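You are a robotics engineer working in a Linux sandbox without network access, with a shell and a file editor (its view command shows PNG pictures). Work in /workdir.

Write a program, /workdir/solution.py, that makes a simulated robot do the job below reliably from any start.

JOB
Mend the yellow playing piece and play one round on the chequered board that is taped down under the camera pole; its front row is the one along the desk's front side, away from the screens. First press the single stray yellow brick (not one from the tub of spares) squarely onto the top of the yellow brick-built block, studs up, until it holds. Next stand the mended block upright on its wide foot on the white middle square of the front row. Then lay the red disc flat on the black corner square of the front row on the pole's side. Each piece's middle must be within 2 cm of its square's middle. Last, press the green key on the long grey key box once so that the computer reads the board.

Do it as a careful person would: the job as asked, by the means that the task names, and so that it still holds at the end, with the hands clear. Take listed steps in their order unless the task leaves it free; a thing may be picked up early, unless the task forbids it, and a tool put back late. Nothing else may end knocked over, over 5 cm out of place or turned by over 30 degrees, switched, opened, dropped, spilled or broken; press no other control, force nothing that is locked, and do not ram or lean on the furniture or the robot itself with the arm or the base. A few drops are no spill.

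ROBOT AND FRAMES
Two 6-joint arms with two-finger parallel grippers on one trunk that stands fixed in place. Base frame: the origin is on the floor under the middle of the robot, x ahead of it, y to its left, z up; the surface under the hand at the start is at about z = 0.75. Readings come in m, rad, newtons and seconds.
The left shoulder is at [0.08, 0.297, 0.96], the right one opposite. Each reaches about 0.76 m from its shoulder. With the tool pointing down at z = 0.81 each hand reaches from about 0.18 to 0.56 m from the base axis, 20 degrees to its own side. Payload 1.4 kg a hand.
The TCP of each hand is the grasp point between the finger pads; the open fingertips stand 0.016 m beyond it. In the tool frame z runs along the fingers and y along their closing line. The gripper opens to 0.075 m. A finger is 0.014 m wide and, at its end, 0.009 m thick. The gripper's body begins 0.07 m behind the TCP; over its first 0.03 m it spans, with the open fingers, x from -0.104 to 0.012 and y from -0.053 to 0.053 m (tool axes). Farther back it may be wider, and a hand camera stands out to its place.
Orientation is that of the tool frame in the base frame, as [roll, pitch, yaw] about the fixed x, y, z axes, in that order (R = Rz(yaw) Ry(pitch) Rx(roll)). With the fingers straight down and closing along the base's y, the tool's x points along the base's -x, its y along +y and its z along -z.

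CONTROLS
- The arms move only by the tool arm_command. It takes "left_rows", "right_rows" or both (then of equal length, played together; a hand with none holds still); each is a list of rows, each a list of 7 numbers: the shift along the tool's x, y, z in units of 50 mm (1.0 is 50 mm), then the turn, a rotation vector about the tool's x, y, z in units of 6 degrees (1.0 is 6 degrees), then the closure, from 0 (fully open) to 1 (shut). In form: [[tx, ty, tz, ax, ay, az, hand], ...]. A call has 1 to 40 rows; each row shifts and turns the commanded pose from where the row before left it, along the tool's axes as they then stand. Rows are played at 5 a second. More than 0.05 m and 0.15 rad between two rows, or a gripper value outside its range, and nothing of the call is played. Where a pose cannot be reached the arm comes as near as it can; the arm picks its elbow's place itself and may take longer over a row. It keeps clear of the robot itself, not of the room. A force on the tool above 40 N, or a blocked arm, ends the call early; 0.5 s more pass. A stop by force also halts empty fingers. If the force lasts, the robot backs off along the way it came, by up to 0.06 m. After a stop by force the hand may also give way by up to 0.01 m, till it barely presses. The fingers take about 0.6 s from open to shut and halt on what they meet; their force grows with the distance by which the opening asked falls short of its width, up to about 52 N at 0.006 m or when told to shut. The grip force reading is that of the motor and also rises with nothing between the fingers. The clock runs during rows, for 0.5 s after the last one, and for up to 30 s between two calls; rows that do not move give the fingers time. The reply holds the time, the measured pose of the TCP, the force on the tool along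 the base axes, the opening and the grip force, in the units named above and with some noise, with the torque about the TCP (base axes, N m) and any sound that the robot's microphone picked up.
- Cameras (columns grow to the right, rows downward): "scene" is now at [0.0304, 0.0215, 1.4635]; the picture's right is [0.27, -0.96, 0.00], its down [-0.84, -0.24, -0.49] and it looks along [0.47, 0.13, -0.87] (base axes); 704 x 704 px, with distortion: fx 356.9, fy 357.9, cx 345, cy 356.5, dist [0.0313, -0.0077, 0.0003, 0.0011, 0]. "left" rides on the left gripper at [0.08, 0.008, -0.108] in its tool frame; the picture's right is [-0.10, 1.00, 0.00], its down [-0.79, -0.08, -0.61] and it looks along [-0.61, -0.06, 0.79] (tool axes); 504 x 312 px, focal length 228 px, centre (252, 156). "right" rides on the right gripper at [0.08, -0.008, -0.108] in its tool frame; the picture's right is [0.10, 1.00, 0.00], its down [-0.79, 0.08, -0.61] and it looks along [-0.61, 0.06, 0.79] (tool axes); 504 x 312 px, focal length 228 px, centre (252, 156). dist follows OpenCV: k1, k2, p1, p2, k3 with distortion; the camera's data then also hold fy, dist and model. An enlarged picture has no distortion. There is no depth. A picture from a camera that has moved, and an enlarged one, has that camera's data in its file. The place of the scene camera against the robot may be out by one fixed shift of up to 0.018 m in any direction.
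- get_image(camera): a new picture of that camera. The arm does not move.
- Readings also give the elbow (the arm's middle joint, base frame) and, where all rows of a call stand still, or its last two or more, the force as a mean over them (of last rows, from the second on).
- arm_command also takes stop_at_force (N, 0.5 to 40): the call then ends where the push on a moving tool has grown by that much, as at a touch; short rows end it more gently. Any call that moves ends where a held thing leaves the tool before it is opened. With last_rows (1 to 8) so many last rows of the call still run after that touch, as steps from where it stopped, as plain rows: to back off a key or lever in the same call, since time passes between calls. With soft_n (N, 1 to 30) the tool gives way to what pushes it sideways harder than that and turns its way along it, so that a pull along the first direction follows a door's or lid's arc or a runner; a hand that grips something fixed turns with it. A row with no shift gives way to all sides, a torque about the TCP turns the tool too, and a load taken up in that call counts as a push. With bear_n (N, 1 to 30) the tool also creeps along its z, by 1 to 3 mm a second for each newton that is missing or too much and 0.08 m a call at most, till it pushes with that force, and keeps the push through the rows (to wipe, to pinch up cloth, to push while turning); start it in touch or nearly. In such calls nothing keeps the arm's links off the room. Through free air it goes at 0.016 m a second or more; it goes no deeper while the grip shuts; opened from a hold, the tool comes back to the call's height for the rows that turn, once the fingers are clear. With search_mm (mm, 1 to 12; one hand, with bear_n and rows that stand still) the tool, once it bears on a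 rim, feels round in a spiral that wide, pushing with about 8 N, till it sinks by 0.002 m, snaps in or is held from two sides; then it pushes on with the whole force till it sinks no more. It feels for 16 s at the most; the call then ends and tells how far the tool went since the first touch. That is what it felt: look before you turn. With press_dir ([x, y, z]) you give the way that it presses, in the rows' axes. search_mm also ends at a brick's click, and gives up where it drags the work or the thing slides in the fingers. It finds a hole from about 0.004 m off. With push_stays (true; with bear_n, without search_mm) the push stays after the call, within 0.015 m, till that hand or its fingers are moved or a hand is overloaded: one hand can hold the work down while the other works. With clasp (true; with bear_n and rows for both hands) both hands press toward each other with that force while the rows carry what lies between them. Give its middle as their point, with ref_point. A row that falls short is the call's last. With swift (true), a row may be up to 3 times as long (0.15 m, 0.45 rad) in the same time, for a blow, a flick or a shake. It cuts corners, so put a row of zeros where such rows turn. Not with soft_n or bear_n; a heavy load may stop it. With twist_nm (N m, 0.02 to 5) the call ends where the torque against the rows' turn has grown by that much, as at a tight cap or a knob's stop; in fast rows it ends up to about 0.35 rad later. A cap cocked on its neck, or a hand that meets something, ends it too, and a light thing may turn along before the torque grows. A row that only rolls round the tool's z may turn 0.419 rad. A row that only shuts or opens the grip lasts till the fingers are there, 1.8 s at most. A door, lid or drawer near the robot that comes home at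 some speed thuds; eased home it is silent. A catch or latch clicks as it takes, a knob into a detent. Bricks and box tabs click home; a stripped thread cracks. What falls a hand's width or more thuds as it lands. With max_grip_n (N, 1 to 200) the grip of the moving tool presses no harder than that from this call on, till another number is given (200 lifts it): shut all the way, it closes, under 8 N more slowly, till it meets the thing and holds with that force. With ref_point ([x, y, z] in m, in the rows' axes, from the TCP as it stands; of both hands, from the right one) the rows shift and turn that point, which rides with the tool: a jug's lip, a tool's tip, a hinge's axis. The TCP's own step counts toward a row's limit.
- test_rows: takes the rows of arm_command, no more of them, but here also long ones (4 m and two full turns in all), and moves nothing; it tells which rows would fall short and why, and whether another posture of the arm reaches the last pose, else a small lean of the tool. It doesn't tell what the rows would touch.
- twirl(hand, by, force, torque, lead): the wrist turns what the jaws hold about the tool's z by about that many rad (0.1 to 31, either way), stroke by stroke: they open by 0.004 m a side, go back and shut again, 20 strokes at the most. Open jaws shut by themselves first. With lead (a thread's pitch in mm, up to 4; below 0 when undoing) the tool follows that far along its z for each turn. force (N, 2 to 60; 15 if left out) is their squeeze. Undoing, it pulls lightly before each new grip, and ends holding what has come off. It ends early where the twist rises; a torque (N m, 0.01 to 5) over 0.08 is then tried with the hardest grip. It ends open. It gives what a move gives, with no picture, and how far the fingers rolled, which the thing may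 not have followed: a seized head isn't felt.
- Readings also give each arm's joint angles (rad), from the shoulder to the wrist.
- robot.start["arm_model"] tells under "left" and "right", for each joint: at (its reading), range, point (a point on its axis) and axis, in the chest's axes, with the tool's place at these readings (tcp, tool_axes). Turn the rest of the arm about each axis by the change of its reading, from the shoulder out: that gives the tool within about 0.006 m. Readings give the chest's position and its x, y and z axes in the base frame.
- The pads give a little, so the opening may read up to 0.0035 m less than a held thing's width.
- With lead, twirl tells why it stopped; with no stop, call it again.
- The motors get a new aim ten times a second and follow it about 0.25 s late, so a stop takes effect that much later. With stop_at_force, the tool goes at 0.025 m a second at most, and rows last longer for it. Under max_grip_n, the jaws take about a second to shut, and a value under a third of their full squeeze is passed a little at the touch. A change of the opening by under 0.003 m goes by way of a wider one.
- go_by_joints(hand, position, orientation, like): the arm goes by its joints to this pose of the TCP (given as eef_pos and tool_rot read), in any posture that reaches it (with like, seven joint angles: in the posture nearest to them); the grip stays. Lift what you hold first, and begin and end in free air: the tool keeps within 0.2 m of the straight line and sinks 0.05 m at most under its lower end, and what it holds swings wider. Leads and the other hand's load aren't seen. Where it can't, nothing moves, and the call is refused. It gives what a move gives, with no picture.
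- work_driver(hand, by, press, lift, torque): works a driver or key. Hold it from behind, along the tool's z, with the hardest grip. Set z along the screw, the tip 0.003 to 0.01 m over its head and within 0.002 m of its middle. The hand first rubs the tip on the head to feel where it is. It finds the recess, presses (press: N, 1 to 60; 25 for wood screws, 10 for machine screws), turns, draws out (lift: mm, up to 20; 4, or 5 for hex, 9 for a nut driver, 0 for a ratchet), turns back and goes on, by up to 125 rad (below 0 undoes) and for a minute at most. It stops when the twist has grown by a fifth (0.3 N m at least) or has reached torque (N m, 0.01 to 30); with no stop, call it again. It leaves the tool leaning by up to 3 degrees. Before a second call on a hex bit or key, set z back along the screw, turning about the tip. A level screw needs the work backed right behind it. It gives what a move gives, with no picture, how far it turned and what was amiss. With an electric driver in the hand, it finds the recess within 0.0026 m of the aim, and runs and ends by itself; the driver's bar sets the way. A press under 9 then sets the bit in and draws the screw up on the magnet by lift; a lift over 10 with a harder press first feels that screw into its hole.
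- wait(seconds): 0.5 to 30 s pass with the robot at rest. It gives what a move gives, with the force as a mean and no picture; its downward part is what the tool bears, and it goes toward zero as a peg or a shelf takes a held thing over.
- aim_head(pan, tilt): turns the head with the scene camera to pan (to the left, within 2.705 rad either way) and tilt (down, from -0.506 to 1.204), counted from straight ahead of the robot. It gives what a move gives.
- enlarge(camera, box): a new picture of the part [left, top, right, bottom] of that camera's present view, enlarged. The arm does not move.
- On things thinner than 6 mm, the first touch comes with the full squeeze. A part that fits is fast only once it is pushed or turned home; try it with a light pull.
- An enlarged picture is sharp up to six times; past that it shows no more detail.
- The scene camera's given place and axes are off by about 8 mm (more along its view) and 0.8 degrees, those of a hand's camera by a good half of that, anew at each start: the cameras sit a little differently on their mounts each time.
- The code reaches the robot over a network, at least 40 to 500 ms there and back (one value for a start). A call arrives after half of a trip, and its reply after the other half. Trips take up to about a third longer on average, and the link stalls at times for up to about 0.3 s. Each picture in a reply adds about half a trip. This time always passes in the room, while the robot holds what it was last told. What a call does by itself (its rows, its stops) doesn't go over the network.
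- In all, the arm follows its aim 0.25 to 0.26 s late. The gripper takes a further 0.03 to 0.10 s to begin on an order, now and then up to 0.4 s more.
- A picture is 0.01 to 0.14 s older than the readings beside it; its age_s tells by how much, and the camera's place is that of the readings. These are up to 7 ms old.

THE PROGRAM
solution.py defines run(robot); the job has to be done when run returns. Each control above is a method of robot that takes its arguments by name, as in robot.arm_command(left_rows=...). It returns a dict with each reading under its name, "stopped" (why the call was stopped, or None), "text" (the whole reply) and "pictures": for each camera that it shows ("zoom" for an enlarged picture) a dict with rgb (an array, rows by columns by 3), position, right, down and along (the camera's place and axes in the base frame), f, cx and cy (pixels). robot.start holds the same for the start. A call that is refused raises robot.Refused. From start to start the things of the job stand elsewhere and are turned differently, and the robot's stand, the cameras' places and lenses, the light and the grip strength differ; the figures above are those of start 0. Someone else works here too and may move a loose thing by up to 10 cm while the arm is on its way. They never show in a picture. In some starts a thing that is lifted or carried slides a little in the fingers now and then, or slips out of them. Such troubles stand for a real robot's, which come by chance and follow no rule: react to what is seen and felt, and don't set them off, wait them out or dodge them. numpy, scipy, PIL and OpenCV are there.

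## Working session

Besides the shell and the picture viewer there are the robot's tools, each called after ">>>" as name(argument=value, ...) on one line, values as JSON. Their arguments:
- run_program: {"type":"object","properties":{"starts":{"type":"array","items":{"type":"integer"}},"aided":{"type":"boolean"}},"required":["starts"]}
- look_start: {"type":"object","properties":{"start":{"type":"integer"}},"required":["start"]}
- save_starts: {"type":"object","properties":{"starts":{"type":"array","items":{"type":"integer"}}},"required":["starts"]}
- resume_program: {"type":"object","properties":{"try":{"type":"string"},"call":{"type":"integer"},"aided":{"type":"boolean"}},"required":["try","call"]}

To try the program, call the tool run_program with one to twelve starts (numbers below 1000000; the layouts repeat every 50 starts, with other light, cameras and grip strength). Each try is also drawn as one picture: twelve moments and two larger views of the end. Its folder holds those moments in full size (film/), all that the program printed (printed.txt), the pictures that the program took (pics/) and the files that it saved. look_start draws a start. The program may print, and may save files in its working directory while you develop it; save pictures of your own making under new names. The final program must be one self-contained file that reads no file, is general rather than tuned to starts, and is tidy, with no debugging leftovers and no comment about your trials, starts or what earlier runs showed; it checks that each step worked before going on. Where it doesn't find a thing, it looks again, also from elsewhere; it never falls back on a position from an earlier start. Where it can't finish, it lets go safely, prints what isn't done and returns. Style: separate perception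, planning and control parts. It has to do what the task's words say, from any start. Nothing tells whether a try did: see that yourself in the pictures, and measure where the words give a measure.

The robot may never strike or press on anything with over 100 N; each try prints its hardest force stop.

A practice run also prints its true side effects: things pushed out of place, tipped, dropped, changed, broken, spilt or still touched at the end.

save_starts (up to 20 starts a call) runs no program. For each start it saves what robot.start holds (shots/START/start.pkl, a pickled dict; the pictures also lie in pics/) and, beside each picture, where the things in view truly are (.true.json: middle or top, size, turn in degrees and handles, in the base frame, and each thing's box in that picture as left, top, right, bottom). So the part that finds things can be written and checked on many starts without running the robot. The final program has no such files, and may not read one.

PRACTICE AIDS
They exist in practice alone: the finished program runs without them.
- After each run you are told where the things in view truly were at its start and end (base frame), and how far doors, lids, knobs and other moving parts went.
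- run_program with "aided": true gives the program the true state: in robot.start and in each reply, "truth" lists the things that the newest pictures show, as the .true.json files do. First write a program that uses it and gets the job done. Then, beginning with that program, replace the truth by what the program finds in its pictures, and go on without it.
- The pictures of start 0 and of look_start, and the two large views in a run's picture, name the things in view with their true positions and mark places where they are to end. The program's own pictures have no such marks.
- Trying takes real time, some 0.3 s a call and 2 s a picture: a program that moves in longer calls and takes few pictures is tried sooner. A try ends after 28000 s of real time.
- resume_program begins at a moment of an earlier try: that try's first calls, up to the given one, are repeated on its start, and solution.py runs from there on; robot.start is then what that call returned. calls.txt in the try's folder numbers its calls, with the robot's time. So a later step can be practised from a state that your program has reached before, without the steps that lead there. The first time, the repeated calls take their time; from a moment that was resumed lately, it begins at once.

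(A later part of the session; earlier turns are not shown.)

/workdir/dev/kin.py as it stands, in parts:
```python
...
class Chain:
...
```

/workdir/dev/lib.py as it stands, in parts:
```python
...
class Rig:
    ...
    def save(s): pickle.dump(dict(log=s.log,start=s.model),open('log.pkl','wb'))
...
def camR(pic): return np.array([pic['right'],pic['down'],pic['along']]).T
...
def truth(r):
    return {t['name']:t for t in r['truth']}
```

>>> run_program(starts=[0], aided=true)

```text
start 0: the program ran to its end; ended at 94 s after 135 calls; force stops 0; side effects: none; picture: runs/004_start0/film.png
truly, at the start (base frame, m): middle brick middle [0.296, 0.117, 0.774], turned 129.0 degrees; block middle [0.302, 0.122, 0.755], turned 129.0 degrees; front centre square top [0.479, 0.163, 0.753], turned -90.0 degrees; disc middle [0.254, 0.031, 0.753], turned -83.0 degrees; front right square top [0.479, 0.105, 0.753], turned -90.0 degrees; read key middle [0.499, -0.144, 0.782], slid to -0.0 (shut 0.0, open 0.002); top brick middle [0.27, 0.23, 0.755], turned -90.0 degrees; lower brick middle [0.296, 0.117, 0.764], turned 129.0 degrees; foot brick middle [0.29, 0.112, 0.755], turned 129.0 degrees; hint key middle [0.499, -0.178, 0.781], slid to -0.0 (shut 0.0, open 0.002); new key middle [0.499, -0.212, 0.781], slid to -0.0 (shut 0.0, open 0.002); key box middle [0.495, -0.22, 0.765], turned -90.0 degrees; save key middle [0.499, -0.246, 0.781], slid to -0.0 (shut 0.0, open 0.002); level dial middle [0.497, -0.29, 0.788], turned to 0.0 degrees (shut 0.0, open 70.0); white wire middle [0.5, 0.5, 0.754]; camera shutter middle [0.523, 0.141, 1.225], slid to 0.022 (shut 0.0, open 0.022)
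truly, at the end (base frame, m): middle brick middle [0.296, 0.117, 0.774], turned 129.0 degrees; block middle [0.302, 0.122, 0.755], turned 129.0 degrees; front centre square top [0.479, 0.163, 0.753], turned -90.0 degrees; disc middle [0.254, 0.031, 0.753], turned -83.0 degrees; front right square top [0.479, 0.105, 0.753], turned -90.0 degrees; top brick middle [0.27, 0.23, 0.755], turned -90.0 degrees; lower brick middle [0.296, 0.117, 0.764], turned 129.0 degrees; foot brick middle [0.29, 0.112, 0.755], turned 129.0 degrees; key box middle [0.495, -0.22, 0.765], turned -90.0 degrees; white wire middle [0.5, 0.5, 0.754]; red wire middle [0.539, 0.518, 0.754]; blue data plug middle [0.619, 0.459, 0.758], turned -62.0 degrees
truly, parts that move: read key slides from 0 (shut) to 2 (open) mm: -0 at the start, -0 to -0 on the way, -0 at the end; hint key slides from 0 (shut) to 2 (open) mm: -0 at the start, -0 to -0 on the way, -0 at the end; new key slides from 0 (shut) to 2 (open) mm: -0 at the start, -0 to -0 on the way, -0 at the end; save key slides from 0 (shut) to 2 (open) mm: -0 at the start, -0 to -0 on the way, -0 at the end; level dial turns from 0 (shut) to 70 (open) degrees: 0 at the start, 0 to 0 on the way, 0 at the end; camera shutter slides from 0 (shut) to 22 (open) mm: 22 at the start, 22 to 22 on the way, 22 at the end
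] F [-0.3, 0.4, -0.6] op 0.0749 0.1 None
ax1 0 t 73.0 [0.2694 0.229  0.8001] err mm [-0.6 -1.   0.1] deg [-0.38 -0.29  0.09] F [-2.4, -0.2, 1.0] op 0.0749 0.0 None
ax2 1 t 73.8 [0.2692 0.229  0.8002] err mm [-0.8 -1.  -0.8] deg [-0.38 -0.29  0.09] F [0.1, -0.9, 0.3] op 0.0749 0.1 None
ax2 2 t 74.6 [0.2685 0.2291 0.8005] err mm [-1.5 -0.9 -1.5] deg [-0.32 -0.11  0.09] F [-1.7, 0.1, 0.4] op 0.0749 0.0 None
ax2 3 t 75.6 [0.2677 0.2296 0.801 ] err mm [-2.3 -0.4 -2. ] deg [-0.32  0.06  0.09] F [0.1, -0.1, 0.0] op 0.0749 0.0 None
ax2 4 t 76.4 [0.2666 0.2296 0.8012] err mm [-3.4 -0.4 -2.8] deg [-0.21  0.4   0.09] F [-1.2, 0.1, -2.7] op 0.0749 0.0 None
ax2 6 t 77.2 [0.2655 0.23   0.8022] err mm [-4.5  0.  -3.8] deg [-0.09  0.63  0.09] F [-0.4, -0.5, -2.6] op 0.0749 0.1 None
ax2 4 t 78.0 [0.2666 0.2298 0.8017] err mm [-3.4 -0.2 -2.3] deg [-0.09  0.52  0.09] F [0.6, -1.7, -0.7] op 0.0749 0.0 None
ax2 3 t 78.8 [0.2665 0.2298 0.8018] err mm [-3.5 -0.2 -1.2] deg [-0.09  0.52  0.09] F [0.1, -0.1, -1.4] op 0.0749 0.0 None
ax2 2 t 79.6 [0.2671 0.2299 0.8015] err mm [-2.9 -0.1 -0.5] deg [-0.21  0.29  0.09] F [-0.8, -0.3, -0.6] op 0.0749 0.0 None
ax2 1 t 80.4 [0.2685 0.2294 0.8013] err mm [-1.5 -0.6  0.3] deg [-0.32 -0.    0.09] F [0.6, -0.6, 1.0] op 0.0749 0.1 None
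ax2 0 t 81.2 [0.2694 0.229  0.8009] err mm [-0.6 -1.   0.9] deg [-0.38 -0.34  0.09] F [-0.4, -0.8, 0.4] op 0.0749 0.2 None
ax2 -1 t 82.0 [0.2695 0.2287 0.8008] err mm [-0.5 -1.3  1.8] deg [-0.38 -0.34  0.02] F [-0.5, -0.4, 0.8] op 0.0749 0.1 None
ax2 -2 t 82.8 [0.2708 0.2287 0.7995] err mm [ 0.8 -1.3  1.5] deg [-0.38 -0.57 -0.04] F [-0.8, 0.5, 2.1] op 0.0749 0.1 None
ax2 -3 t 83.6 [0.2709 0.2287 0.799 ] err mm [ 0.9 -1.3  2. ] deg [-0.38 -0.52 -0.04] F [-0.3, -0.9, 2.1] op 0.0749 0.1 None
ax2 -4 t 84.3 [0.271  0.2287 0.7986] err mm [ 1.  -1.3  2.6] deg [-0.38 -0.52 -0.04] F [-0.2, -0.7, 0.7] op 0.0749 0.1 None
ax2 -6 t 85.2 [0.271  0.2278 0.7963] err mm [ 1.  -2.2  2.3] deg [-0.38 -0.57 -0.09] F [0.0, -0.9, 1.9] op 0.0749 0.1 None
ax2 -4 t 86.0 [0.2709 0.2287 0.7966] err mm [ 0.9 -1.3  0.6] deg [-0.38 -0.52  0.09] F [-0.4, -0.9, 0.7] op 0.0749 0.1 None
ax2 -2 t 86.8 [0.2697 0.229  0.7968] err mm [-0.3 -1.  -1.2] deg [-0.32 -0.23  0.02] F [-0.7, -0.2, 0.7] op 0.0749 0.0 None
ax2 0 t 87.7 [0.2684 0.2291 0.7972] err mm [-1.6 -0.9 -2.8] deg [-0.21  0.11 -0.02] F [0.8, -0.6, -1.7] op 0.0749 0.2 None
shut t 89.9 [0.2679 0.2295 0.7974] err mm [-2.1 -0.5 -2.6] deg [-0.21  0.29 -0.02] F [0.4, 0.5, -2.1] op 0.0 39.4 None
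```

```bash
cd /workdir; cut -c1-150 runs/004_start0/printed.txt | head -62; cat > dev/mont.py <<'E'
import numpy as np, cv2
from PIL import Image
def mont(ims,cols,path,scale=1):
    ims=[np.asarray(i) for i in ims]
    if scale!=1: ims=[cv2.resize(i,None,fx=scale,fy=scale,interpolation=cv2.INTER_AREA if scale<1 else cv2.INTER_CUBIC) for i in ims]
    h=max(i.shape[0] for i in ims); w=max(i.shape[1] for i in ims); rows=-(-len(ims)//cols)
    W=np.zeros((rows*h,cols*w,3),np.uint8)
    for k,i in enumerate(ims): W[k//cols*h:k//cols*h+i.shape[0],k%cols*w:k%cols*w+i.shape[1]]=i if i.ndim==3 else i[...,None]
    Image.fromarray(W).save(path)
E
cd dev; python3 -c "
import pickle; from mont import *
L=pickle.load(open('../runs/004_start0/log.pkl','rb'))['log']
P=[l for l in L if l['kind']=='pic']
b=[l['pic']['rgb'] for l in P if l['tag']=='board'][:3]
o=[l['pic']['rgb'] for l in P if l['tag'] in('full','tip','shut','side')]+[[l['pic']['rgb'] for l in P if l['tag']=='fine'][0]]
mont(b+o,3,'m1.png')
mont([l['pic']['rgb'] for l in P if l['tag']=='hand'],1,'m2.png')
"
```

```text
r t 3.2 [ 0.25   -0.3515  0.9493] err mm [ 0.  -1.5 -0.7] deg [-0.61  0.   -0.09] F [0.4, 0.6, -1.4] op 0.0749 0.0 None
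v0 t 5.3 [0.4343 0.175  0.9179] err mm [-3.9  0.5  0.3] deg [-0.42  0.42  0.33] F [-4.2, 1.3, -0.5] op 0.0749 0.0 None
v1 t 7.4 [0.5278 0.2043 0.9198] err mm [ 7.7 -2.5  7.5] deg [-0.21 -3.09  0.16] F [-15.0, 2.3, -3.6] op 0.0749 0.0 None
v3 t 8.8 [0.4784 0.1958 0.9052] err mm [ 2.1 -0.5 -1.1] deg [ 0.08  0.26 -0.27] F [6.6, -1.9, 1.4] op 0.0749 0.1 None
v4 t 10.5 [0.5094 0.1821 0.9106] err mm [-0.1 -0.3  2.3] deg [-0.51 -0.39  0.63] F [-7.2, 3.3, -1.2] op 0.0749 0.1 None
v6 t 13.9 [0.4783 0.1473 0.8958] err mm [-1.   0.5 -5.2] deg [ 0.02  0.92 -0.15] F [2.3, -1.0, -0.5] op 0.0749 0.2 None
v7 t 17.4 [0.4948 0.2197 0.8844] err mm [ 1.4 -1.1 -2.1] deg [ 0.13 -0.17  0.34] F [2.7, -1.9, -0.3] op 0.0749 0.1 None
v8 t 19.8 [0.4543 0.188  0.9173] err mm [-2.   1.1 -6.9] deg [ 0.33  0.98 -0.25] F [-0.2, -0.2, -2.3] op 0.0749 0.1 None
v9 t 22.6 [0.5211 0.1973 0.9019] err mm [-0.1 -0.8  4.6] deg [ 0.2  -0.57 -0.04] F [4.8, -1.7, 1.8] op 0.0749 0.0 None
v10 t 25.5 [0.4691 0.1814 0.8916] err mm [-0.6  1.6 -4.3] deg [ 0.08  0.81 -0.09] F [6.0, -0.7, 0.8] op 0.0749 0.0 None
v11 t 27.1 [0.4818 0.1601 0.9308] err mm [-0.7  0.7  3.4] deg [-0.22 -0.63 -0.1 ] F [-6.3, 1.9, -1.5] op 0.0749 0.0 None
v12 t 30.3 [0.4958 0.2373 0.9137] err mm [-1.3 -0.4 -3.1] deg [0.34 0.22 0.21] F [6.7, -1.7, 1.7] op 0.0749 0.1 None
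v13 t 31.8 [0.4872 0.198  0.8862] err mm [-1.4  0.7 -4.8] deg [-0.18  0.7  -0.46] F [5.5, -0.7, -0.1] op 0.0749 0.0 None
v14 t 34.6 [0.4555 0.1726 0.8974] err mm [-1.   1.2 -4.1] deg [-0.12  0.55 -0.42] F [4.3, -1.2, 0.5] op 0.0749 0.0 None
v17 t 36.2 [0.4555 0.135  0.9016] err mm [-2.   0.7  1.6] deg [-0.37 -0.36 -0.41] F [-5.3, 2.9, -1.5] op 0.0749 0.1 None
v18 t 37.8 [0.5048 0.1644 0.9004] err mm [-0.5 -0.5  3.4] deg [ 0.13 -1.05  0.04] F [-7.8, 1.4, -1.1] op 0.0749 0.0 None
v19 t 39.7 [0.4423 0.1946 0.9109] err mm [-1.5  0.5 -3.8] deg [0.23 0.75 0.21] F [6.4, -2.0, 0.3] op 0.0749 0.1 None
over t 43.6 [0.2725 0.2288 0.8016] err mm [ 2.5 -1.2  1.6] deg [-0.38 -0.4  -0.09] F [-0.1, 1.3, 1.7] op 0.0749 0.2 None
ax0 1 t 44.6 [0.2719 0.2295 0.8007] err mm [ 0.9 -0.5  0.7] deg [-0.32 -0.17 -0.09] F [-0.9, 1.1, 1.0] op 0.0749 0.2 None
ax0 2 t 45.4 [0.2717 0.2296 0.8005] err mm [-0.3 -0.4  0.5] deg [-0.32 -0.11  0.02] F [-1.3, 0.2, 1.5] op 0.0749 0.2 None
ax0 3 t 46.2 [0.2715 0.2295 0.8004] err mm [-1.5 -0.5  0.4] deg [-0.32  0.   -0.09] F [-2.1, 1.4, 0.5] op 0.0749 0.0 None
ax0 4 t 47.0 [0.2717 0.2296 0.7999] err mm [-2.3 -0.4 -0.1] deg [-0.32 -0.    0.02] F [-2.4, 0.9, 0.8] op 0.0749 0.0 None
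ax0 6 t 47.8 [0.2747 0.2291 0.8003] err mm [-1.3 -0.9  0.3] deg [-0.32 -0.11  0.02] F [-2.7, 0.3, 1.2] op 0.0749 0.0 None
ax0 4 t 48.7 [0.275  0.2291 0.8003] err mm [ 1.  -0.9  0.3] deg [-0.32 -0.23  0.03] F [0.0, -1.0, 0.3] op 0.0749 0.0 None
ax0 3 t 49.5 [0.2739 0.2291 0.7999] err mm [ 0.9 -0.9 -0.1] deg [-0.26 -0.    0.02] F [0.7, -0.9, 0.6] op 0.0749 0.0 None
ax0 2 t 50.3 [0.2716 0.2293 0.7992] err mm [-0.4 -0.7 -0.8] deg [-0.21  0.29 -0.09] F [1.2, -0.4, -0.5] op 0.0749 0.0 None
ax0 1 t 51.1 [0.2704 0.2297 0.7985] err mm [-0.6 -0.3 -1.5] deg [-0.21  0.29 -0.09] F [3.6, -1.9, -0.8] op 0.0749 0.1 None
ax0 0 t 51.9 [0.2692 0.2296 0.7983] err mm [-0.8 -0.4 -1.7] deg [-0.21  0.4  -0.09] F [5.1, 0.1, -2.8] op 0.0749 0.1 None
ax0 -1 t 52.7 [0.2682 0.23   0.7979] err mm [-0.8  0.  -2.1] deg [-0.21  0.4  -0.09] F [3.3, -1.2, -0.6] op 0.0749 0.1 None
ax0 -2 t 53.5 [0.2678 0.23   0.7984] err mm [-0.2  0.  -1.6] deg [-0.21  0.29 -0.09] F [2.6, -1.0, -0.5] op 0.0749 0.1 None
ax0 -3 t 54.3 [0.2658 0.2303 0.7982] err mm [-1.2  0.3 -1.8] deg [-0.21  0.4  -0.09] F [1.9, 0.5, -0.1] op 0.0749 0.1 None
ax0 -4 t 55.0 [0.265  0.2306 0.7984] err mm [-1.   0.6 -1.6] deg [-0.21  0.4  -0.09] F [3.4, -0.5, -0.9] op 0.0749 0.1 None
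ax0 -6 t 55.9 [0.2631 0.2308 0.7986] err mm [-0.9  0.8 -1.4] deg [-0.21  0.4  -0.21] F [5.1, -1.4, -2.1] op 0.0749 0.0 None
ax0 -4 t 56.7 [0.2626 0.2312 0.7986] err mm [-3.4  1.2 -1.4] deg [-0.2   0.52 -0.2 ] F [-0.1, 0.8, -0.3] op 0.0749 0.1 None
ax0 -2 t 57.5 [0.2635 0.2309 0.7988] err mm [-4.5  0.9 -1.2] deg [-0.21  0.4  -0.21] F [-1.2, 1.4, -0.4] op 0.0749 0.2 None
ax0 0 t 58.4 [0.2668 0.2302 0.7997] err mm [-3.2  0.2 -0.3] deg [-0.32 -0.11 -0.15] F [-2.4, 0.7, -0.4] op 0.0749 0.1 None
ax1 1 t 59.2 [0.2677 0.2304 0.8001] err mm [-2.3 -0.6  0.1] deg [-0.32 -0.17 -0.03] F [-1.4, 0.7, 0.5] op 0.0749 0.0 None
ax1 2 t 60.0 [0.2677 0.2307 0.8002] err mm [-2.3 -1.3  0.2] deg [-0.32 -0.17 -0.03] F [-2.5, -0.8, 0.3] op 0.0749 0.0 None
ax1 3 t 60.8 [0.2681 0.2317 0.7998] err mm [-1.9 -1.3 -0.2] deg [-0.32 -0.17 -0.03] F [-0.6, -0.8, 2.0] op 0.0749 0.1 None
ax1 4 t 61.6 [0.2686 0.2325 0.7998] err mm [-1.4 -1.5 -0.2] deg [-0.32 -0.17  0.09] F [-2.8, -0.5, 1.6] op 0.0749 0.0 None
ax1 6 t 62.4 [0.2691 0.2343 0.7999] err mm [-0.9 -1.7 -0.1] deg [-0.32 -0.17  0.09] F [-2.1, -1.3, -0.2] op 0.0749 0.1 None
ax1 4 t 63.3 [0.269  0.2341 0.7999] err mm [-1.   0.1 -0.1] deg [-0.32 -0.17  0.02] F [-0.2, 0.3, 0.6] op 0.0749 0.1 None
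ax1 3 t 64.1 [0.2689 0.2338 0.7997] err mm [-1.1  0.8 -0.3] deg [-0.32 -0.23 -0.09] F [-0.6, -0.3, 0.9] op 0.0749 0.1 None
ax1 2 t 64.8 [0.2684 0.2332 0.8001] err mm [-1.6  1.2  0.1] deg [-0.32 -0.23 -0.09] F [-0.6, 0.8, 0.0] op 0.0749 0.0 None
ax1 1 t 65.7 [0.2682 0.2316 0.7997] err mm [-1.8  0.6 -0.3] deg [-0.32 -0.23 -0.21] F [-1.8, 2.1, 0.5] op 0.0749 0.0 None
ax1 0 t 66.5 [0.2681 0.2308 0.8   ] err mm [-1.9  0.8  0. ] deg [-0.32 -0.23 -0.32] F [-2.3, 1.6, 1.9] op 0.0749 0.1 None
ax1 -1 t 67.4 [0.268  0.2307 0.8   ] err mm [-2.   1.7  0. ] deg [-0.32 -0.23 -0.32] F [-1.2, 1.4, 0.2] op 0.0749 0.0 None
ax1 -2 t 68.1 [0.2681 0.2291 0.8003] err mm [-1.9  1.1  0.3] deg [-0.32 -0.23 -0.32] F [-2.2, 1.9, 1.3] op 0.0749 0.1 None
ax1 -3 t 69.0 [0.2685 0.228  0.7998] err mm [-1.5  1.  -0.2] deg [-0.38 -0.29 -0.21] F [-2.9, 2.2, 2.3] op 0.0749 0.1 None
ax1 -4 t 69.7 [0.2688 0.2268 0.8001] err mm [-1.2  0.8  0.1] deg [-0.38 -0.29 -0.21] F [-2.7, 1.2, 1.4] op 0.0749 0.1 None
ax1 -6 t 70.5 [0.2682 0.2255 0.8002] err mm [-1.8  1.5  0.2] deg [-0.38 -0.29 -0.21] F [-2.3, 0.6, 1.0] op 0.0749 0.0 None
ax1 -4 t 71.4 [0.2687 0.2261 0.8002] err mm [-1.3  0.1  0.2] deg [-0.38 -0.4  -0.09] F [-1.6, 0.6, 0.5] op 0.0749 0.0 None
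ax1 -2 t 72.2 [0.2687 0.2267 0.8004] err mm [-1.3 -1.3  0.4] deg [-0.38 -0.29 -0.03] F [-0.3, 0.4, -0.6] op 0.0749 0.1 None
ax1 0 t 73.0 [0.2694 0.229  0.8001] err mm [-0.6 -1.   0.1] deg [-0.38 -0.29  0.09] F [-2.4, -0.2, 1.0] op 0.0749 0.0 None
ax2 1 t 73.8 [0.2692 0.229  0.8002] err mm [-0.8 -1.  -0.8] deg [-0.38 -0.29  0.09] F [0.1, -0.9, 0.3] op 0.0749 0.1 None
ax2 2 t 74.6 [0.2685 0.2291 0.8005] err mm [-1.5 -0.9 -1.5] deg [-0.32 -0.11  0.09] F [-1.7, 0.1, 0.4] op 0.0749 0.0 None
ax2 3 t 75.6 [0.2677 0.2296 0.801 ] err mm [-2.3 -0.4 -2. ] deg [-0.32  0.06  0.09] F [0.1, -0.1, 0.0] op 0.0749 0.0 None
ax2 4 t 76.4 [0.2666 0.2296 0.8012] err mm [-3.4 -0.4 -2.8] deg [-0.21  0.4   0.09] F [-1.2, 0.1, -2.7] op 0.0749 0.0 None
ax2 6 t 77.2 [0.2655 0.23   0.8022] err mm [-4.5  0.  -3.8] deg [-0.09  0.63  0.09] F [-0.4, -0.5, -2.6] op 0.0749 0.1 None
ax2 4 t 78.0 [0.2666 0.2298 0.8017] err mm [-3.4 -0.2 -2.3] deg [-0.09  0.52  0.09] F [0.6, -1.7, -0.7] op 0.0749 0.0 None
ax2 3 t 78.8 [0.2665 0.2298 0.8018] err mm [-3.5 -0.2 -1.2] deg [-0.09  0.52  0.09] F [0.1, -0.1, -1.4] op 0.0749 0.0 None
ax2 2 t 79.6 [0.2671 0.2299 0.8015] err mm [-2.9 -0.1 -0.5] deg [-0.21  0.29  0.09] F [-0.8, -0.3, -0.6] op 0.0749 0.0 None
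```

View /workdir/dev/m1.png

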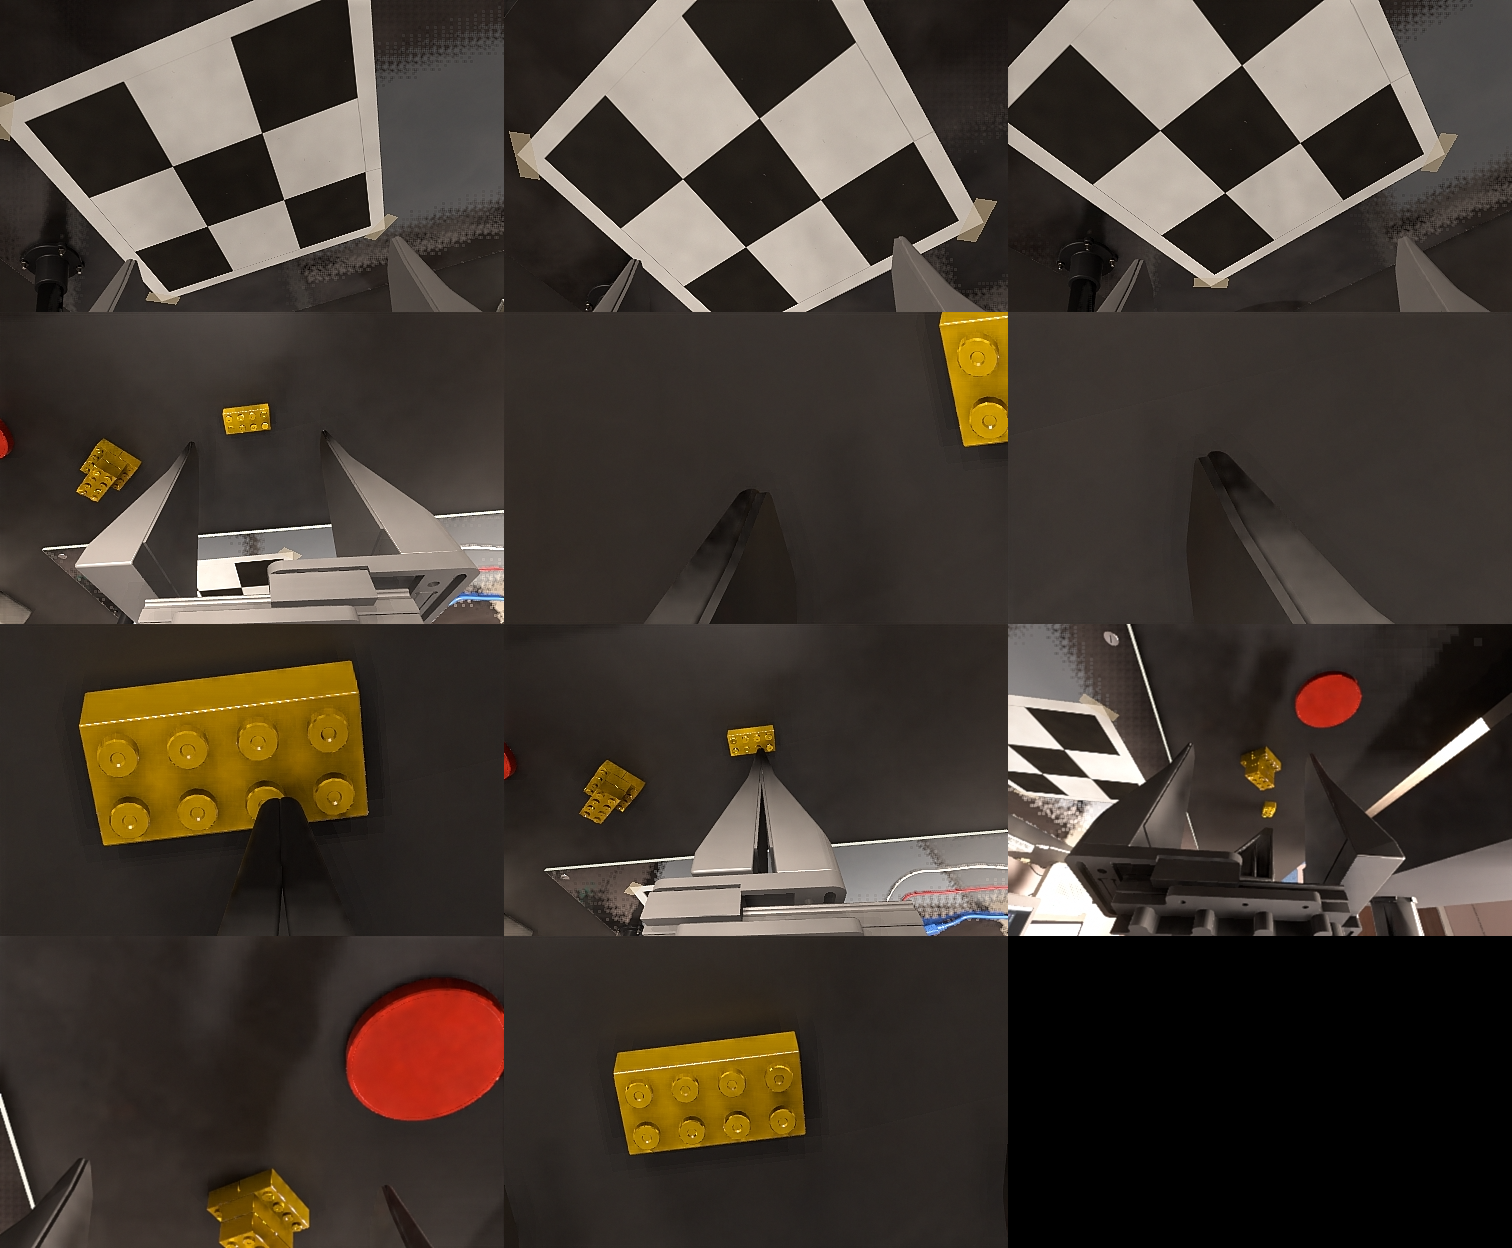

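```bash
cd /workdir/dev; cat > an1.py <<'E'
import pickle,cv2; from lib import *
D=pickle.load(open('../runs/004_start0/log.pkl','rb')); L=D['log']; ch=Chain(D['start'],'left')
J=[0,1,3,4,5,6]; qp=None
for l in L:
    if l['kind']=='move' and l['h']=='left':
        q=np.array(l['r']['left_joint angles'])[J]; qc,e=ch.ik(*l['cmd'],q)
        qm,_=ch.ik(np.array(l['r']['left_eef_pos']),Rot.from_euler('xyz',l['r']['left_tool_rot']).as_matrix(),q)
        if qp is not None: print('dcmd',np.round((qc-qp)*1e3).astype(int),'cmd-meas',np.round((qc-qm)*1e3,1),'q-ik',np.round((q-qm)*1e3))
        qp=qc
E
python3 an1.py
```

```text
dcmd [ -201   704 -1155   760  -333  -507] cmd-meas [ -4.1  34.9 -32.6  52.3  -6.9  -6.3] q-ik [ 0. -0.  1. -1. -1. -0.]
dcmd [  84 -532  943 -660  138  127] cmd-meas [  0.3 -13.5  16.7  -7.9   1.4   4.7] q-ik [ 2. -0. -0. -0.  1. -0.]
dcmd [  50  328 -550  395   46 -267] cmd-meas [  1.8  10.5  -8.8   7.4   4.8 -10.1] q-ik [ 2.  1. -1.  1.  1.  0.]
dcmd [  43 -188  340 -207  174 1315] cmd-meas [  2.2 -13.4   2.2  -3.2   6.1   3.7] q-ik [ 0. -1.  1. -1. -0. -0.]
dcmd [ -215  -109   248  -264  -458 -1407] cmd-meas [-3.6 -4.7 -1.9 11.3 -5.7 -8.3] q-ik [ 2.  1.  1.  1.  1. -0.]
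dcmd [127 -97 -18 131 279 801] cmd-meas [  0.9 -12.1  -7.9   2.2   0.5   5.3] q-ik [-1. -0.  1. -2. -0. -0.]
dcmd [ -29  419 -580  333 -141 -926] cmd-meas [-3.8 11.5 -2.4 -0.  -6.2 -2.3] q-ik [ 2. -0.  2. -2. -0.  2.]
dcmd [  44 -375  636 -469  171  964] cmd-meas [  4.5 -12.4   3.3  -4.6   4.5   4.8] q-ik [ 1. -1.  3. -2.  1. -0.]
dcmd [  21  251 -540  493   41  341] cmd-meas [  1.3  18.3 -17.3  10.9   0.9   2.9] q-ik [ 0. -1.  1. -0.  1.  1.]
dcmd [ -201  -112   231  -186  -365 -1261] cmd-meas [ -3.4   0.6 -12.8   9.4  -6.9  -6. ] q-ik [-0.  0.  2. -0. -1.  0.]
dcmd [ 156  -84  247 -287  213  233] cmd-meas [ 3.7 -8.1 -5.1  1.6  9.6  9. ] q-ik [-0. -1.  1. -1. -0.  1.]
dcmd [  36 -134  162  -59  145 1009] cmd-meas [ 4.7 -6.6 -5.8  4.6  8.7  9.5] q-ik [ 0.  0. -1. -1.  0.  0.]
dcmd [ 177  153 -228  199  270  119] cmd-meas [  0.8  19.1 -23.7  15.7   4.9   7.4] q-ik [-0. -0.  2.  0.  0. -0.]
dcmd [-212  310 -520  334 -305  -57] cmd-meas [ -3.7  25.9 -31.9  23.   -7.4  -3.5] q-ik [ 0.  1. -1.  1.  0. -1.]
dcmd [ -22 -552  819 -549  -69 -383] cmd-meas [-0.3 -8.9 -0.7 -3.9 -2.3 -3.3] q-ik [ 1. -0. -1.  1.  1.  1.]
dcmd [  31 -275  370  313   17   40] cmd-meas [  1.8 -10.    3.4   4.6   4.2   5.4] q-ik [ 1.  0. -1. -0. -0.  3.]
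dcmd [   0  220  215 -435    0    0] cmd-meas [ 0.7  3.6  5.7 -0.7  4.5  2.3] q-ik [ 2. -1.  1.  0. -0. -0.]
dcmd [-1  3 -4  1  0 -1] cmd-meas [1.7 2.6 1.  0.7 4.6 3.3] q-ik [ 2.  0.  1.  1. -0.  2.]
dcmd [-1  3 -4  1  0 -1] cmd-meas [ 1.4  4.9 -3.5  1.9  4.9  1. ] q-ik [3. 2. 0. 1. 0. 0.]
dcmd [-1  3 -4  1  0 -1] cmd-meas [-0.2  6.4 -6.4  1.5  5.4  1.4] q-ik [ 2.  0.  1. -1.  1.  2.]
dcmd [-1  3 -4  1  0 -1] cmd-meas [ -0.3   7.4 -10.7   4.7   5.4  -0.7] q-ik [ 1.  1. -1.  1.  1.  1.]
dcmd [-2  6 -8  2  0 -2] cmd-meas [-1.4  6.9 -7.3  3.8  4.9 -1.8] q-ik [ 1.  2. -1.  1.  0.  1.]
dcmd [ 2 -6  8 -2  0  2] cmd-meas [ 0.5  1.7  0.3  3.4  4.4 -0.1] q-ik [ 1.  2. -2.  1. -0.  1.]
dcmd [ 1 -3  4 -1  0  1] cmd-meas [ 0.5 -2.8  3.3  0.7  4.4  0. ] q-ik [ 1.  1.  0. -0. -0.  0.]
dcmd [ 1 -3  4 -1  0  1] cmd-meas [-0.2 -5.5  1.8 -0.2  4.8  1.4] q-ik [ 1. -1.  1. -1.  0.  1.]
dcmd [ 1 -3  4 -1  0  1] cmd-meas [ 1.  -6.7 -0.4  3.3  4.8  2.6] q-ik [ 2.  1. -1. -1.  0.  1.]
dcmd [ 1 -3  4 -1  0  1] cmd-meas [ 0.8 -8.5  0.4  2.3  5.3  2.4] q-ik [ 2.  1.  1. -1.  1.  2.]
dcmd [ 1 -3  4 -1  0  1] cmd-meas [ 2.3 -9.5 -0.6  4.3  5.3  3.9] q-ik [ 3.  1. -1.  0.  1.  0.]
dcmd [ 1 -3  4 -1  0  1] cmd-meas [ 2.6 -8.1  0.7  3.5  4.8  4.2] q-ik [ 2.  1.  0. -0.  0.  2.]
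dcmd [ 1 -3  4 -1  0  1] cmd-meas [ 3.  -7.1 -2.2  3.5  5.3  4.6] q-ik [ 1. -1.  0.  1.  1. -1.]
dcmd [ 1 -3  4 -1  0  1] cmd-meas [ 4.3 -6.9 -1.5  2.5  5.3  5.9] q-ik [ 2.  1. -1.  1.  1.  1.]
dcmd [ 2 -6  8 -2  0  2] cmd-meas [ 4.9 -6.5 -0.9  1.6  5.3  8.5] q-ik [ 2.  1. -1. -0.  1.  2.]
dcmd [-2  6 -8  2  0 -2] cmd-meas [ 4.1 -0.3 -9.7  2.2  5.8  7.7] q-ik [ 4.  1.  1. -2.  1.  3.]
dcmd [-2  6 -8  2  0 -2] cmd-meas [  1.5   5.2 -15.4   4.4   5.3   5.1] q-ik [ 3.  0.  0. -2.  1.  2.]
dcmd [-2  6 -8  2  0 -2] cmd-meas [  0.2  11.7 -16.9   8.6   4.9   2.8] q-ik [ 2.  0. -0.  1.  0.  2.]
dcmd [-4 -1  1  0  0 -4] cmd-meas [ -1.7  10.5 -12.8   6.7   4.6  -1.1] q-ik [-1.  0.  1. -1. -0. -0.]
dcmd [-4 -1  1  0  0 -4] cmd-meas [ -4.2  10.2 -11.9   6.    4.6  -3.6] q-ik [ 1.  1. -1. -1. -0.  1.]
dcmd [-4 -1  1  0  0 -4] cmd-meas [ -3.8   7.8 -10.8   7.4   4.6  -3.2] q-ik [ 2.  0.  0.  0. -0.  2.]
dcmd [-4 -1  1  0  0 -4] cmd-meas [-3.7  6.2 -8.7  6.8  4.6 -5.3] q-ik [ 1. -1.  2. -0. -0. -0.]
dcmd [-7 -2  2 -1  0 -7] cmd-meas [-3.9  4.8 -6.3  5.8  4.7 -5.5] q-ik [ 1. -1.  2. -1. -0. -0.]
dcmd [ 7  2 -2  1  0  7] cmd-meas [ 2.5  6.5 -8.5  6.3  4.7  2.1] q-ik [ 1. -0.  2. -1. -0.  0.]
dcmd [ 4  1 -1  0  0  4] cmd-meas [  4.4   7.5 -10.8   8.5   4.4   6. ] q-ik [ 1. -1. -1.  1. -0.  0.]
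dcmd [ 4  1 -1  0  0  4] cmd-meas [  5.4  10.6 -12.7   7.4   4.4   7. ] q-ik [ 2.  2. -2. -0. -0.  2.]
dcmd [ 4  1 -1  0  0  4] cmd-meas [  2.6   9.5 -13.4   9.2   4.4   6.2] q-ik [ 3.  0. -2.  2. -0.  0.]
dcmd [ 4  1 -1  0  0  4] cmd-meas [  2.9  10.8 -13.5   8.    4.4   8.5] q-ik [ 0.  1. -1.  0. -0.  3.]
dcmd [ 4  1 -1  0  0  4] cmd-meas [  6.1  11.9 -15.    8.4   4.4  11.7] q-ik [-0.  1. -1.  0. -0.  2.]
dcmd [ 4  1 -1  0  0  4] cmd-meas [  3.9  12.  -13.5   6.8   4.4   9.5] q-ik [ 1.  0. -1. -2. -0.  2.]
dcmd [ 4  1 -1  0  0  4] cmd-meas [  4.7  10.3 -13.8  10.1   5.    8.3] q-ik [ 2.  2. -1.  1.  0.  2.]
dcmd [ 4  1 -1  0  0  4] cmd-meas [  4.2  10.2 -11.9   8.4   5.    7.8] q-ik [ 1. -1.  0. -1.  0.  2.]
dcmd [ 7  2 -2  1  0  7] cmd-meas [  6.1  12.9 -15.1   8.8   5.    9.7] q-ik [ 1. -0. -0.  1.  0.  1.]
dcmd [-7 -2  2 -1  0 -7] cmd-meas [  1.5  12.  -13.3   9.9   4.4   3.1] q-ik [ 2.  0. -1.  1. -0.  2.]
dcmd [-7 -2  2 -1  0 -7] cmd-meas [-3.   9.7 -9.6  6.6  5.  -2.5] q-ik [ 1. -0.  0. -0.  0.  2.]
dcmd [-7 -2  2 -1  0 -7] cmd-meas [-0.8  7.  -7.7  7.2  5.  -2.4] q-ik [ 3. -1. -0. -1.  0.  2.]
dcmd [ 0 -3 -1  4  0  0] cmd-meas [-1.   4.9 -9.8 11.5  5.  -2.6] q-ik [ 2. -0. -1.  1.  0.  2.]
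dcmd [ 0 -3 -1  4  0  0] cmd-meas [ -1.5   2.2 -10.7  11.9   4.9  -3.1] q-ik [ 2.  0. -0.  0.  0.  1.]
dcmd [ 0 -3 -1  4  0  0] cmd-meas [  0.1   0.9 -12.5  12.1   5.7  -1.5] q-ik [ 4.  2. -1.  1.  1.  3.]
dcmd [ 0 -3 -1  4  0  0] cmd-meas [ -1.3  -3.7 -12.1  10.1   5.3  -2.9] q-ik [ 2.  0. -1. -1.  1.  2.]
dcmd [ 0 -6 -3  9  0  0] cmd-meas [ -1.5  -6.8 -14.4  11.    4.5  -3. ] q-ik [ 2.  1. -0. -2. -0.  1.]
dcmd [ 0  6  3 -9  0  0] cmd-meas [-1.4 -4.2 -9.3  5.2  3.9 -3. ] q-ik [ 0. -2.  2. -2. -1.  0.]
dcmd [ 0  3  1 -4  0  0] cmd-meas [-1.5 -0.6 -8.1  0.4  3.9 -3.1] q-ik [-0. -2.  2. -2. -1.  0.]
dcmd [ 0  3  1 -4  0  0] cmd-meas [ 0.   3.7 -8.9  1.4  4.8 -1.6] q-ik [ 3. -0. -0. -1.  0.  2.]
dcmd [ 0  3  1 -4  0  0] cmd-meas [-0.1  6.2 -6.6  1.9  5.4 -1.7] q-ik [ 1. -1.  0. -1.  1.  2.]
dcmd [ 0  3  1 -4  0  0] cmd-meas [-1.  10.3 -7.5  4.7  4.8 -2.6] q-ik [ 2.  2. -2. -0.  0.  1.]
dcmd [ 0  3  1 -4  0  0] cmd-meas [-2.2 12.5 -5.4  0.4  4.8 -2.6] q-ik [ 1.  1. -1. -0.  0.  2.]
dcmd [ 0  3  1 -4  0  0] cmd-meas [-1.7 11.  -4.2  4.6  3.7 -1.1] q-ik [ 2.  1. -1.  0. -1.  2.]
dcmd [ 0  3  1 -4  0  0] cmd-meas [-1.4 11.4 -2.2  1.2  4.  -0.8] q-ik [ 2. -1. -1. -0. -1.  3.]
dcmd [ 0  3  1 -4  0  0] cmd-meas [-1.3 13.  -1.  -1.6  4.  -0.7] q-ik [ 2.  1.  1. -1. -1.  3.]
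dcmd [ 0  6  3 -9  0  0] cmd-meas [-5.  12.2 -1.4  0.6  3.7 -3.4] q-ik [-1.  1.  0.  0. -1.  1.]
dcmd [ 0 -6 -3  9  0  0] cmd-meas [-1.1  7.2 -4.3  7.5  4.  -2.7] q-ik [ 2.  1. -0. -1. -1.  1.]
dcmd [ 0 -6 -3  9  0  0] cmd-meas [-1.2  0.9 -7.  11.4  4.3 -1.6] q-ik [ 2.  0. -0.  0. -0.  2.]
dcmd [ 0 -6 -3  9  0  0] cmd-meas [-2.5 -5.6 -8.5 13.1  4.  -2. ] q-ik [ 1.  0.  1.  0. -1.  1.]
dcmd [0 0 0 0 0 0] cmd-meas [-1.  -5.7 -8.   9.8  4.8 -0.6] q-ik [ 2.  0.  2. -0.  1.  3.]
```

```bash
cd /workdir/dev; cat > an2.py <<'E'
import pickle,cv2,sys; from lib import *
from scipy.optimize import least_squares
from scipy.ndimage import map_coordinates
def board_pose(pic,c,yaw,sx=0.059,sy=0.058):
    g=cv2.GaussianBlur(pic['rgb'].astype(np.float32).mean(2),(0,0),1.0)
    Rz=rv([0,0,yaw]); pts=[];nrm=[]
    for i in(-1,0,1):
        for j in(-1,0,1):
            if (i+j)%2==0:
                for n in([1,0],[-1,0],[0,1],[0,-1]):
                    n=np.array(n);t=n[::-1]
                    for u in np.linspace(-.4,.4,9):
                        a=(np.array([i,j])+n*.5+t*u)*[sx,sy]; pts.append([*a,0]); nrm.append([*n,0])
    pts=np.array(pts)@Rz.T+c; nrm=np.array(nrm,float)@Rz.T; tan=np.cross(nrm,[0,0,1])
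    R0=camR(pic);p0=pic['position']
    def pr(x,P):
        X=(P-p0-x[:3])@(rv(x[3:])@R0); return pic['f']*X[:,:2]/X[:,2:]+[pic['cx'],pic['cy']]-0.5
    samp=lambda u: map_coordinates(g,[u[...,1],u[...,0]],order=1,cval=np.nan)
    best=None
    for dx in np.arange(-.04,.041,.003):
        for dy in np.arange(-.04,.041,.003):
            for w in(-.06,0,.06):
                x=np.array([dx,dy,0,0,0,w]); s=np.nansum(samp(pr(x,pts+nrm*.007))-samp(pr(x,pts-nrm*.007)))
                if best is None or s>best[0]: best=(s,x)
    x=best[1]
    for rad in(14,10,6,4,3,3):
        u=pr(x,pts); t=pr(x,pts+tan*1e-4)-u; n=np.c_[t[:,1],-t[:,0]]; n/=np.linalg.norm(n,axis=1)[:,None]
        n*=np.sign(((pr(x,pts+nrm*1e-4)-u)*n).sum(1))[:,None]
        o=np.arange(-rad,rad+.01,.25); pf=samp(u[:,None]+n[:,None]*o[None,:,None]); d=np.gradient(pf,axis=1)
        ok=np.isfinite(d).all(1); d=np.nan_to_num(d); w=np.clip(d-0.5*d.max(1,keepdims=True),0,None); off=(w*o).sum(1)/(w.sum(1)+1e-9); ok&=d.max(1)>4
        tg=u+n*off[:,None]
        f=lambda y:(((pr(y[:6],pts)-tg)*n).sum(1)+y[6])[ok]
        r=least_squares(f,np.r_[x,0],loss='cauchy',f_scale=rad/8); x=r.x[:6]
    return x,np.median(abs(r.fun)),ok.sum(),r.x[6]
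if __name__=='__main__':
    D=pickle.load(open(sys.argv[1]+'/log.pkl','rb')); L=D['log']
    T=truth(D['start'])['front centre square']; yaw=np.radians(T['yaw']+90); c=np.array(T['top'])+rv([0,0,yaw])@[0.059,0,0]
    for l in L:
        if l['kind']=='pic' and l['tag']=='board':
            h=l['cam']; x,e,n,b=board_pose(l['pic'],c,yaw)
            R=Rot.from_euler('xyz',l['r'][h+'_tool_rot']).as_matrix(); p=np.array(l['r'][h+'_eef_pos'])
            tcp=l['pic']['position']+x[:3]+rv(x[3:])@(p-l['pic']['position'])
            print('dcam',np.round(x[:3]*1e3,1),'dtcp',np.round((tcp-p)*1e3,1),'deg',np.round(np.degrees(x[3:]),2),'tool',np.round(np.degrees(R.T@x[3:]),2),'res %.2f %d %.2f'%(e,n,b),np.round(l['r'][h+'_joint angles'],2))
E
python3 an2.py ../runs/004_start0
```

```text
dcam [ 8.9 -1.  -2.8] dtcp [ 6.4  1.7 -7.6] deg [ 2.5   1.97 -0.19] tool [-1.74  2.37  1.23] res 0.10 178 0.03 [0.38 0.3  0.   1.74 0.72 1.74 0.14]
dcam [ 0.  -8.  -7.7] dtcp [-10.   -4.  -17.7] deg [ 3.05  5.55 -0.89] tool [0.51 6.37 0.24] res 0.09 151 0.05 [ 0.18  0.98  0.    0.6   1.42  1.42 -0.37]
dcam [15.9 -7.6  7.1] dtcp [16.1 -5.6  5.9] deg [ 1.73 -0.28 -0.25] tool [-1.47  0.59  0.79] res 0.07 155 0.06 [ 0.26  0.5   0.    1.49  0.82  1.55 -0.26]
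dcam [ 5.6 -6.3 -0.7] dtcp [ 1.3 -2.3 -6. ] deg [ 2.62  2.19 -0.47] tool [-0.1   3.34  0.84] res 0.09 155 0.06 [ 0.31  0.8   0.    0.97  1.2   1.6  -0.51]
dcam [ 9.9  4.8 -5.6] dtcp [ 7.4  7.  -7.5] deg [ 2.28  2.06 -0.64] tool [-2.67  0.84  1.42] res 0.09 165 0.07 [0.35 0.64 0.   1.3  1.   1.77 0.79]
dcam [ 4.6 -9.3 -0.2] dtcp [ 0.8 -7.1 -7.1] deg [ 2.31  2.63 -0.43] tool [0.4  3.49 0.28] res 0.10 164 0.03 [ 0.14  0.52  0.    1.55  0.73  1.32 -0.6 ]
dcam [ 8.9 -1.5 -3.6] dtcp [ 5.6  1.  -8.4] deg [ 2.25  2.22 -0.38] tool [-1.87  2.41  0.9 ] res 0.12 175 0.04 [0.26 0.43 0.   1.54 0.87 1.59 0.18]
dcam [  4.4 -10.    0.2] dtcp [-0.8 -6.2 -5.8] deg [ 2.72  2.45 -0.82] tool [0.7  3.61 0.79] res 0.12 159 0.04 [ 0.24  0.83  0.    0.96  1.2   1.46 -0.73]
dcam [ 9.4 -1.1 -3.5] dtcp [ 6.3  1.3 -8.4] deg [ 2.29  2.26 -0.33] tool [-1.95  2.38  0.98] res 0.11 164 0.05 [0.28 0.48 0.   1.59 0.74 1.62 0.22]
dcam [ 9.3  2.  -4.7] dtcp [ 6.4  4.5 -7.3] deg [ 2.19  1.97 -0.63] tool [-2.48  1.32  1.1 ] res 0.11 169 0.07 [0.3  0.7  0.   1.06 1.22 1.66 0.56]
dcam [  4.7 -10.    0.3] dtcp [ 0.1 -7.6 -6.3] deg [ 2.29  2.69 -0.62] tool [0.56 3.54 0.24] res 0.08 170 0.03 [ 0.1   0.6   0.    1.29  1.03  1.31 -0.69]
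dcam [ 5.4 -6.6 -1.3] dtcp [ 1.6 -3.6 -7.8] deg [ 2.49  2.45 -0.34] tool [-0.04  3.44  0.71] res 0.11 159 0.04 [ 0.25  0.52  0.    1.53  0.75  1.5  -0.47]
dcam [10.1  1.6 -4.8] dtcp [ 7.4  3.9 -8.6] deg [ 2.27  2.19 -0.29] tool [-2.53  1.6   1.04] res 0.12 172 0.04 [0.29 0.39 0.   1.69 0.69 1.65 0.54]
dcam [10.5  4.8 -3.6] dtcp [ 8.7  6.6 -5.7] deg [ 2.61  1.77 -0.6 ] tool [-2.42  0.97  1.86] res 0.15 171 0.05 [0.47 0.52 0.   1.48 0.88 1.92 0.66]
dcam [ 9.   0.3 -4.9] dtcp [ 5.9  2.7 -7.3] deg [ 2.21  2.05 -0.84] tool [-2.63  1.19  1.21] res 0.09 158 0.09 [0.26 0.82 0.   0.97 1.21 1.63 0.61]
dcam [ 8.9 -3.5 -3.7] dtcp [ 6.1 -1.1 -8.7] deg [ 2.29  2.23 -0.24] tool [-2.06  2.31  0.84] res 0.13 178 0.03 [0.24 0.3  0.   1.76 0.68 1.56 0.23]
```

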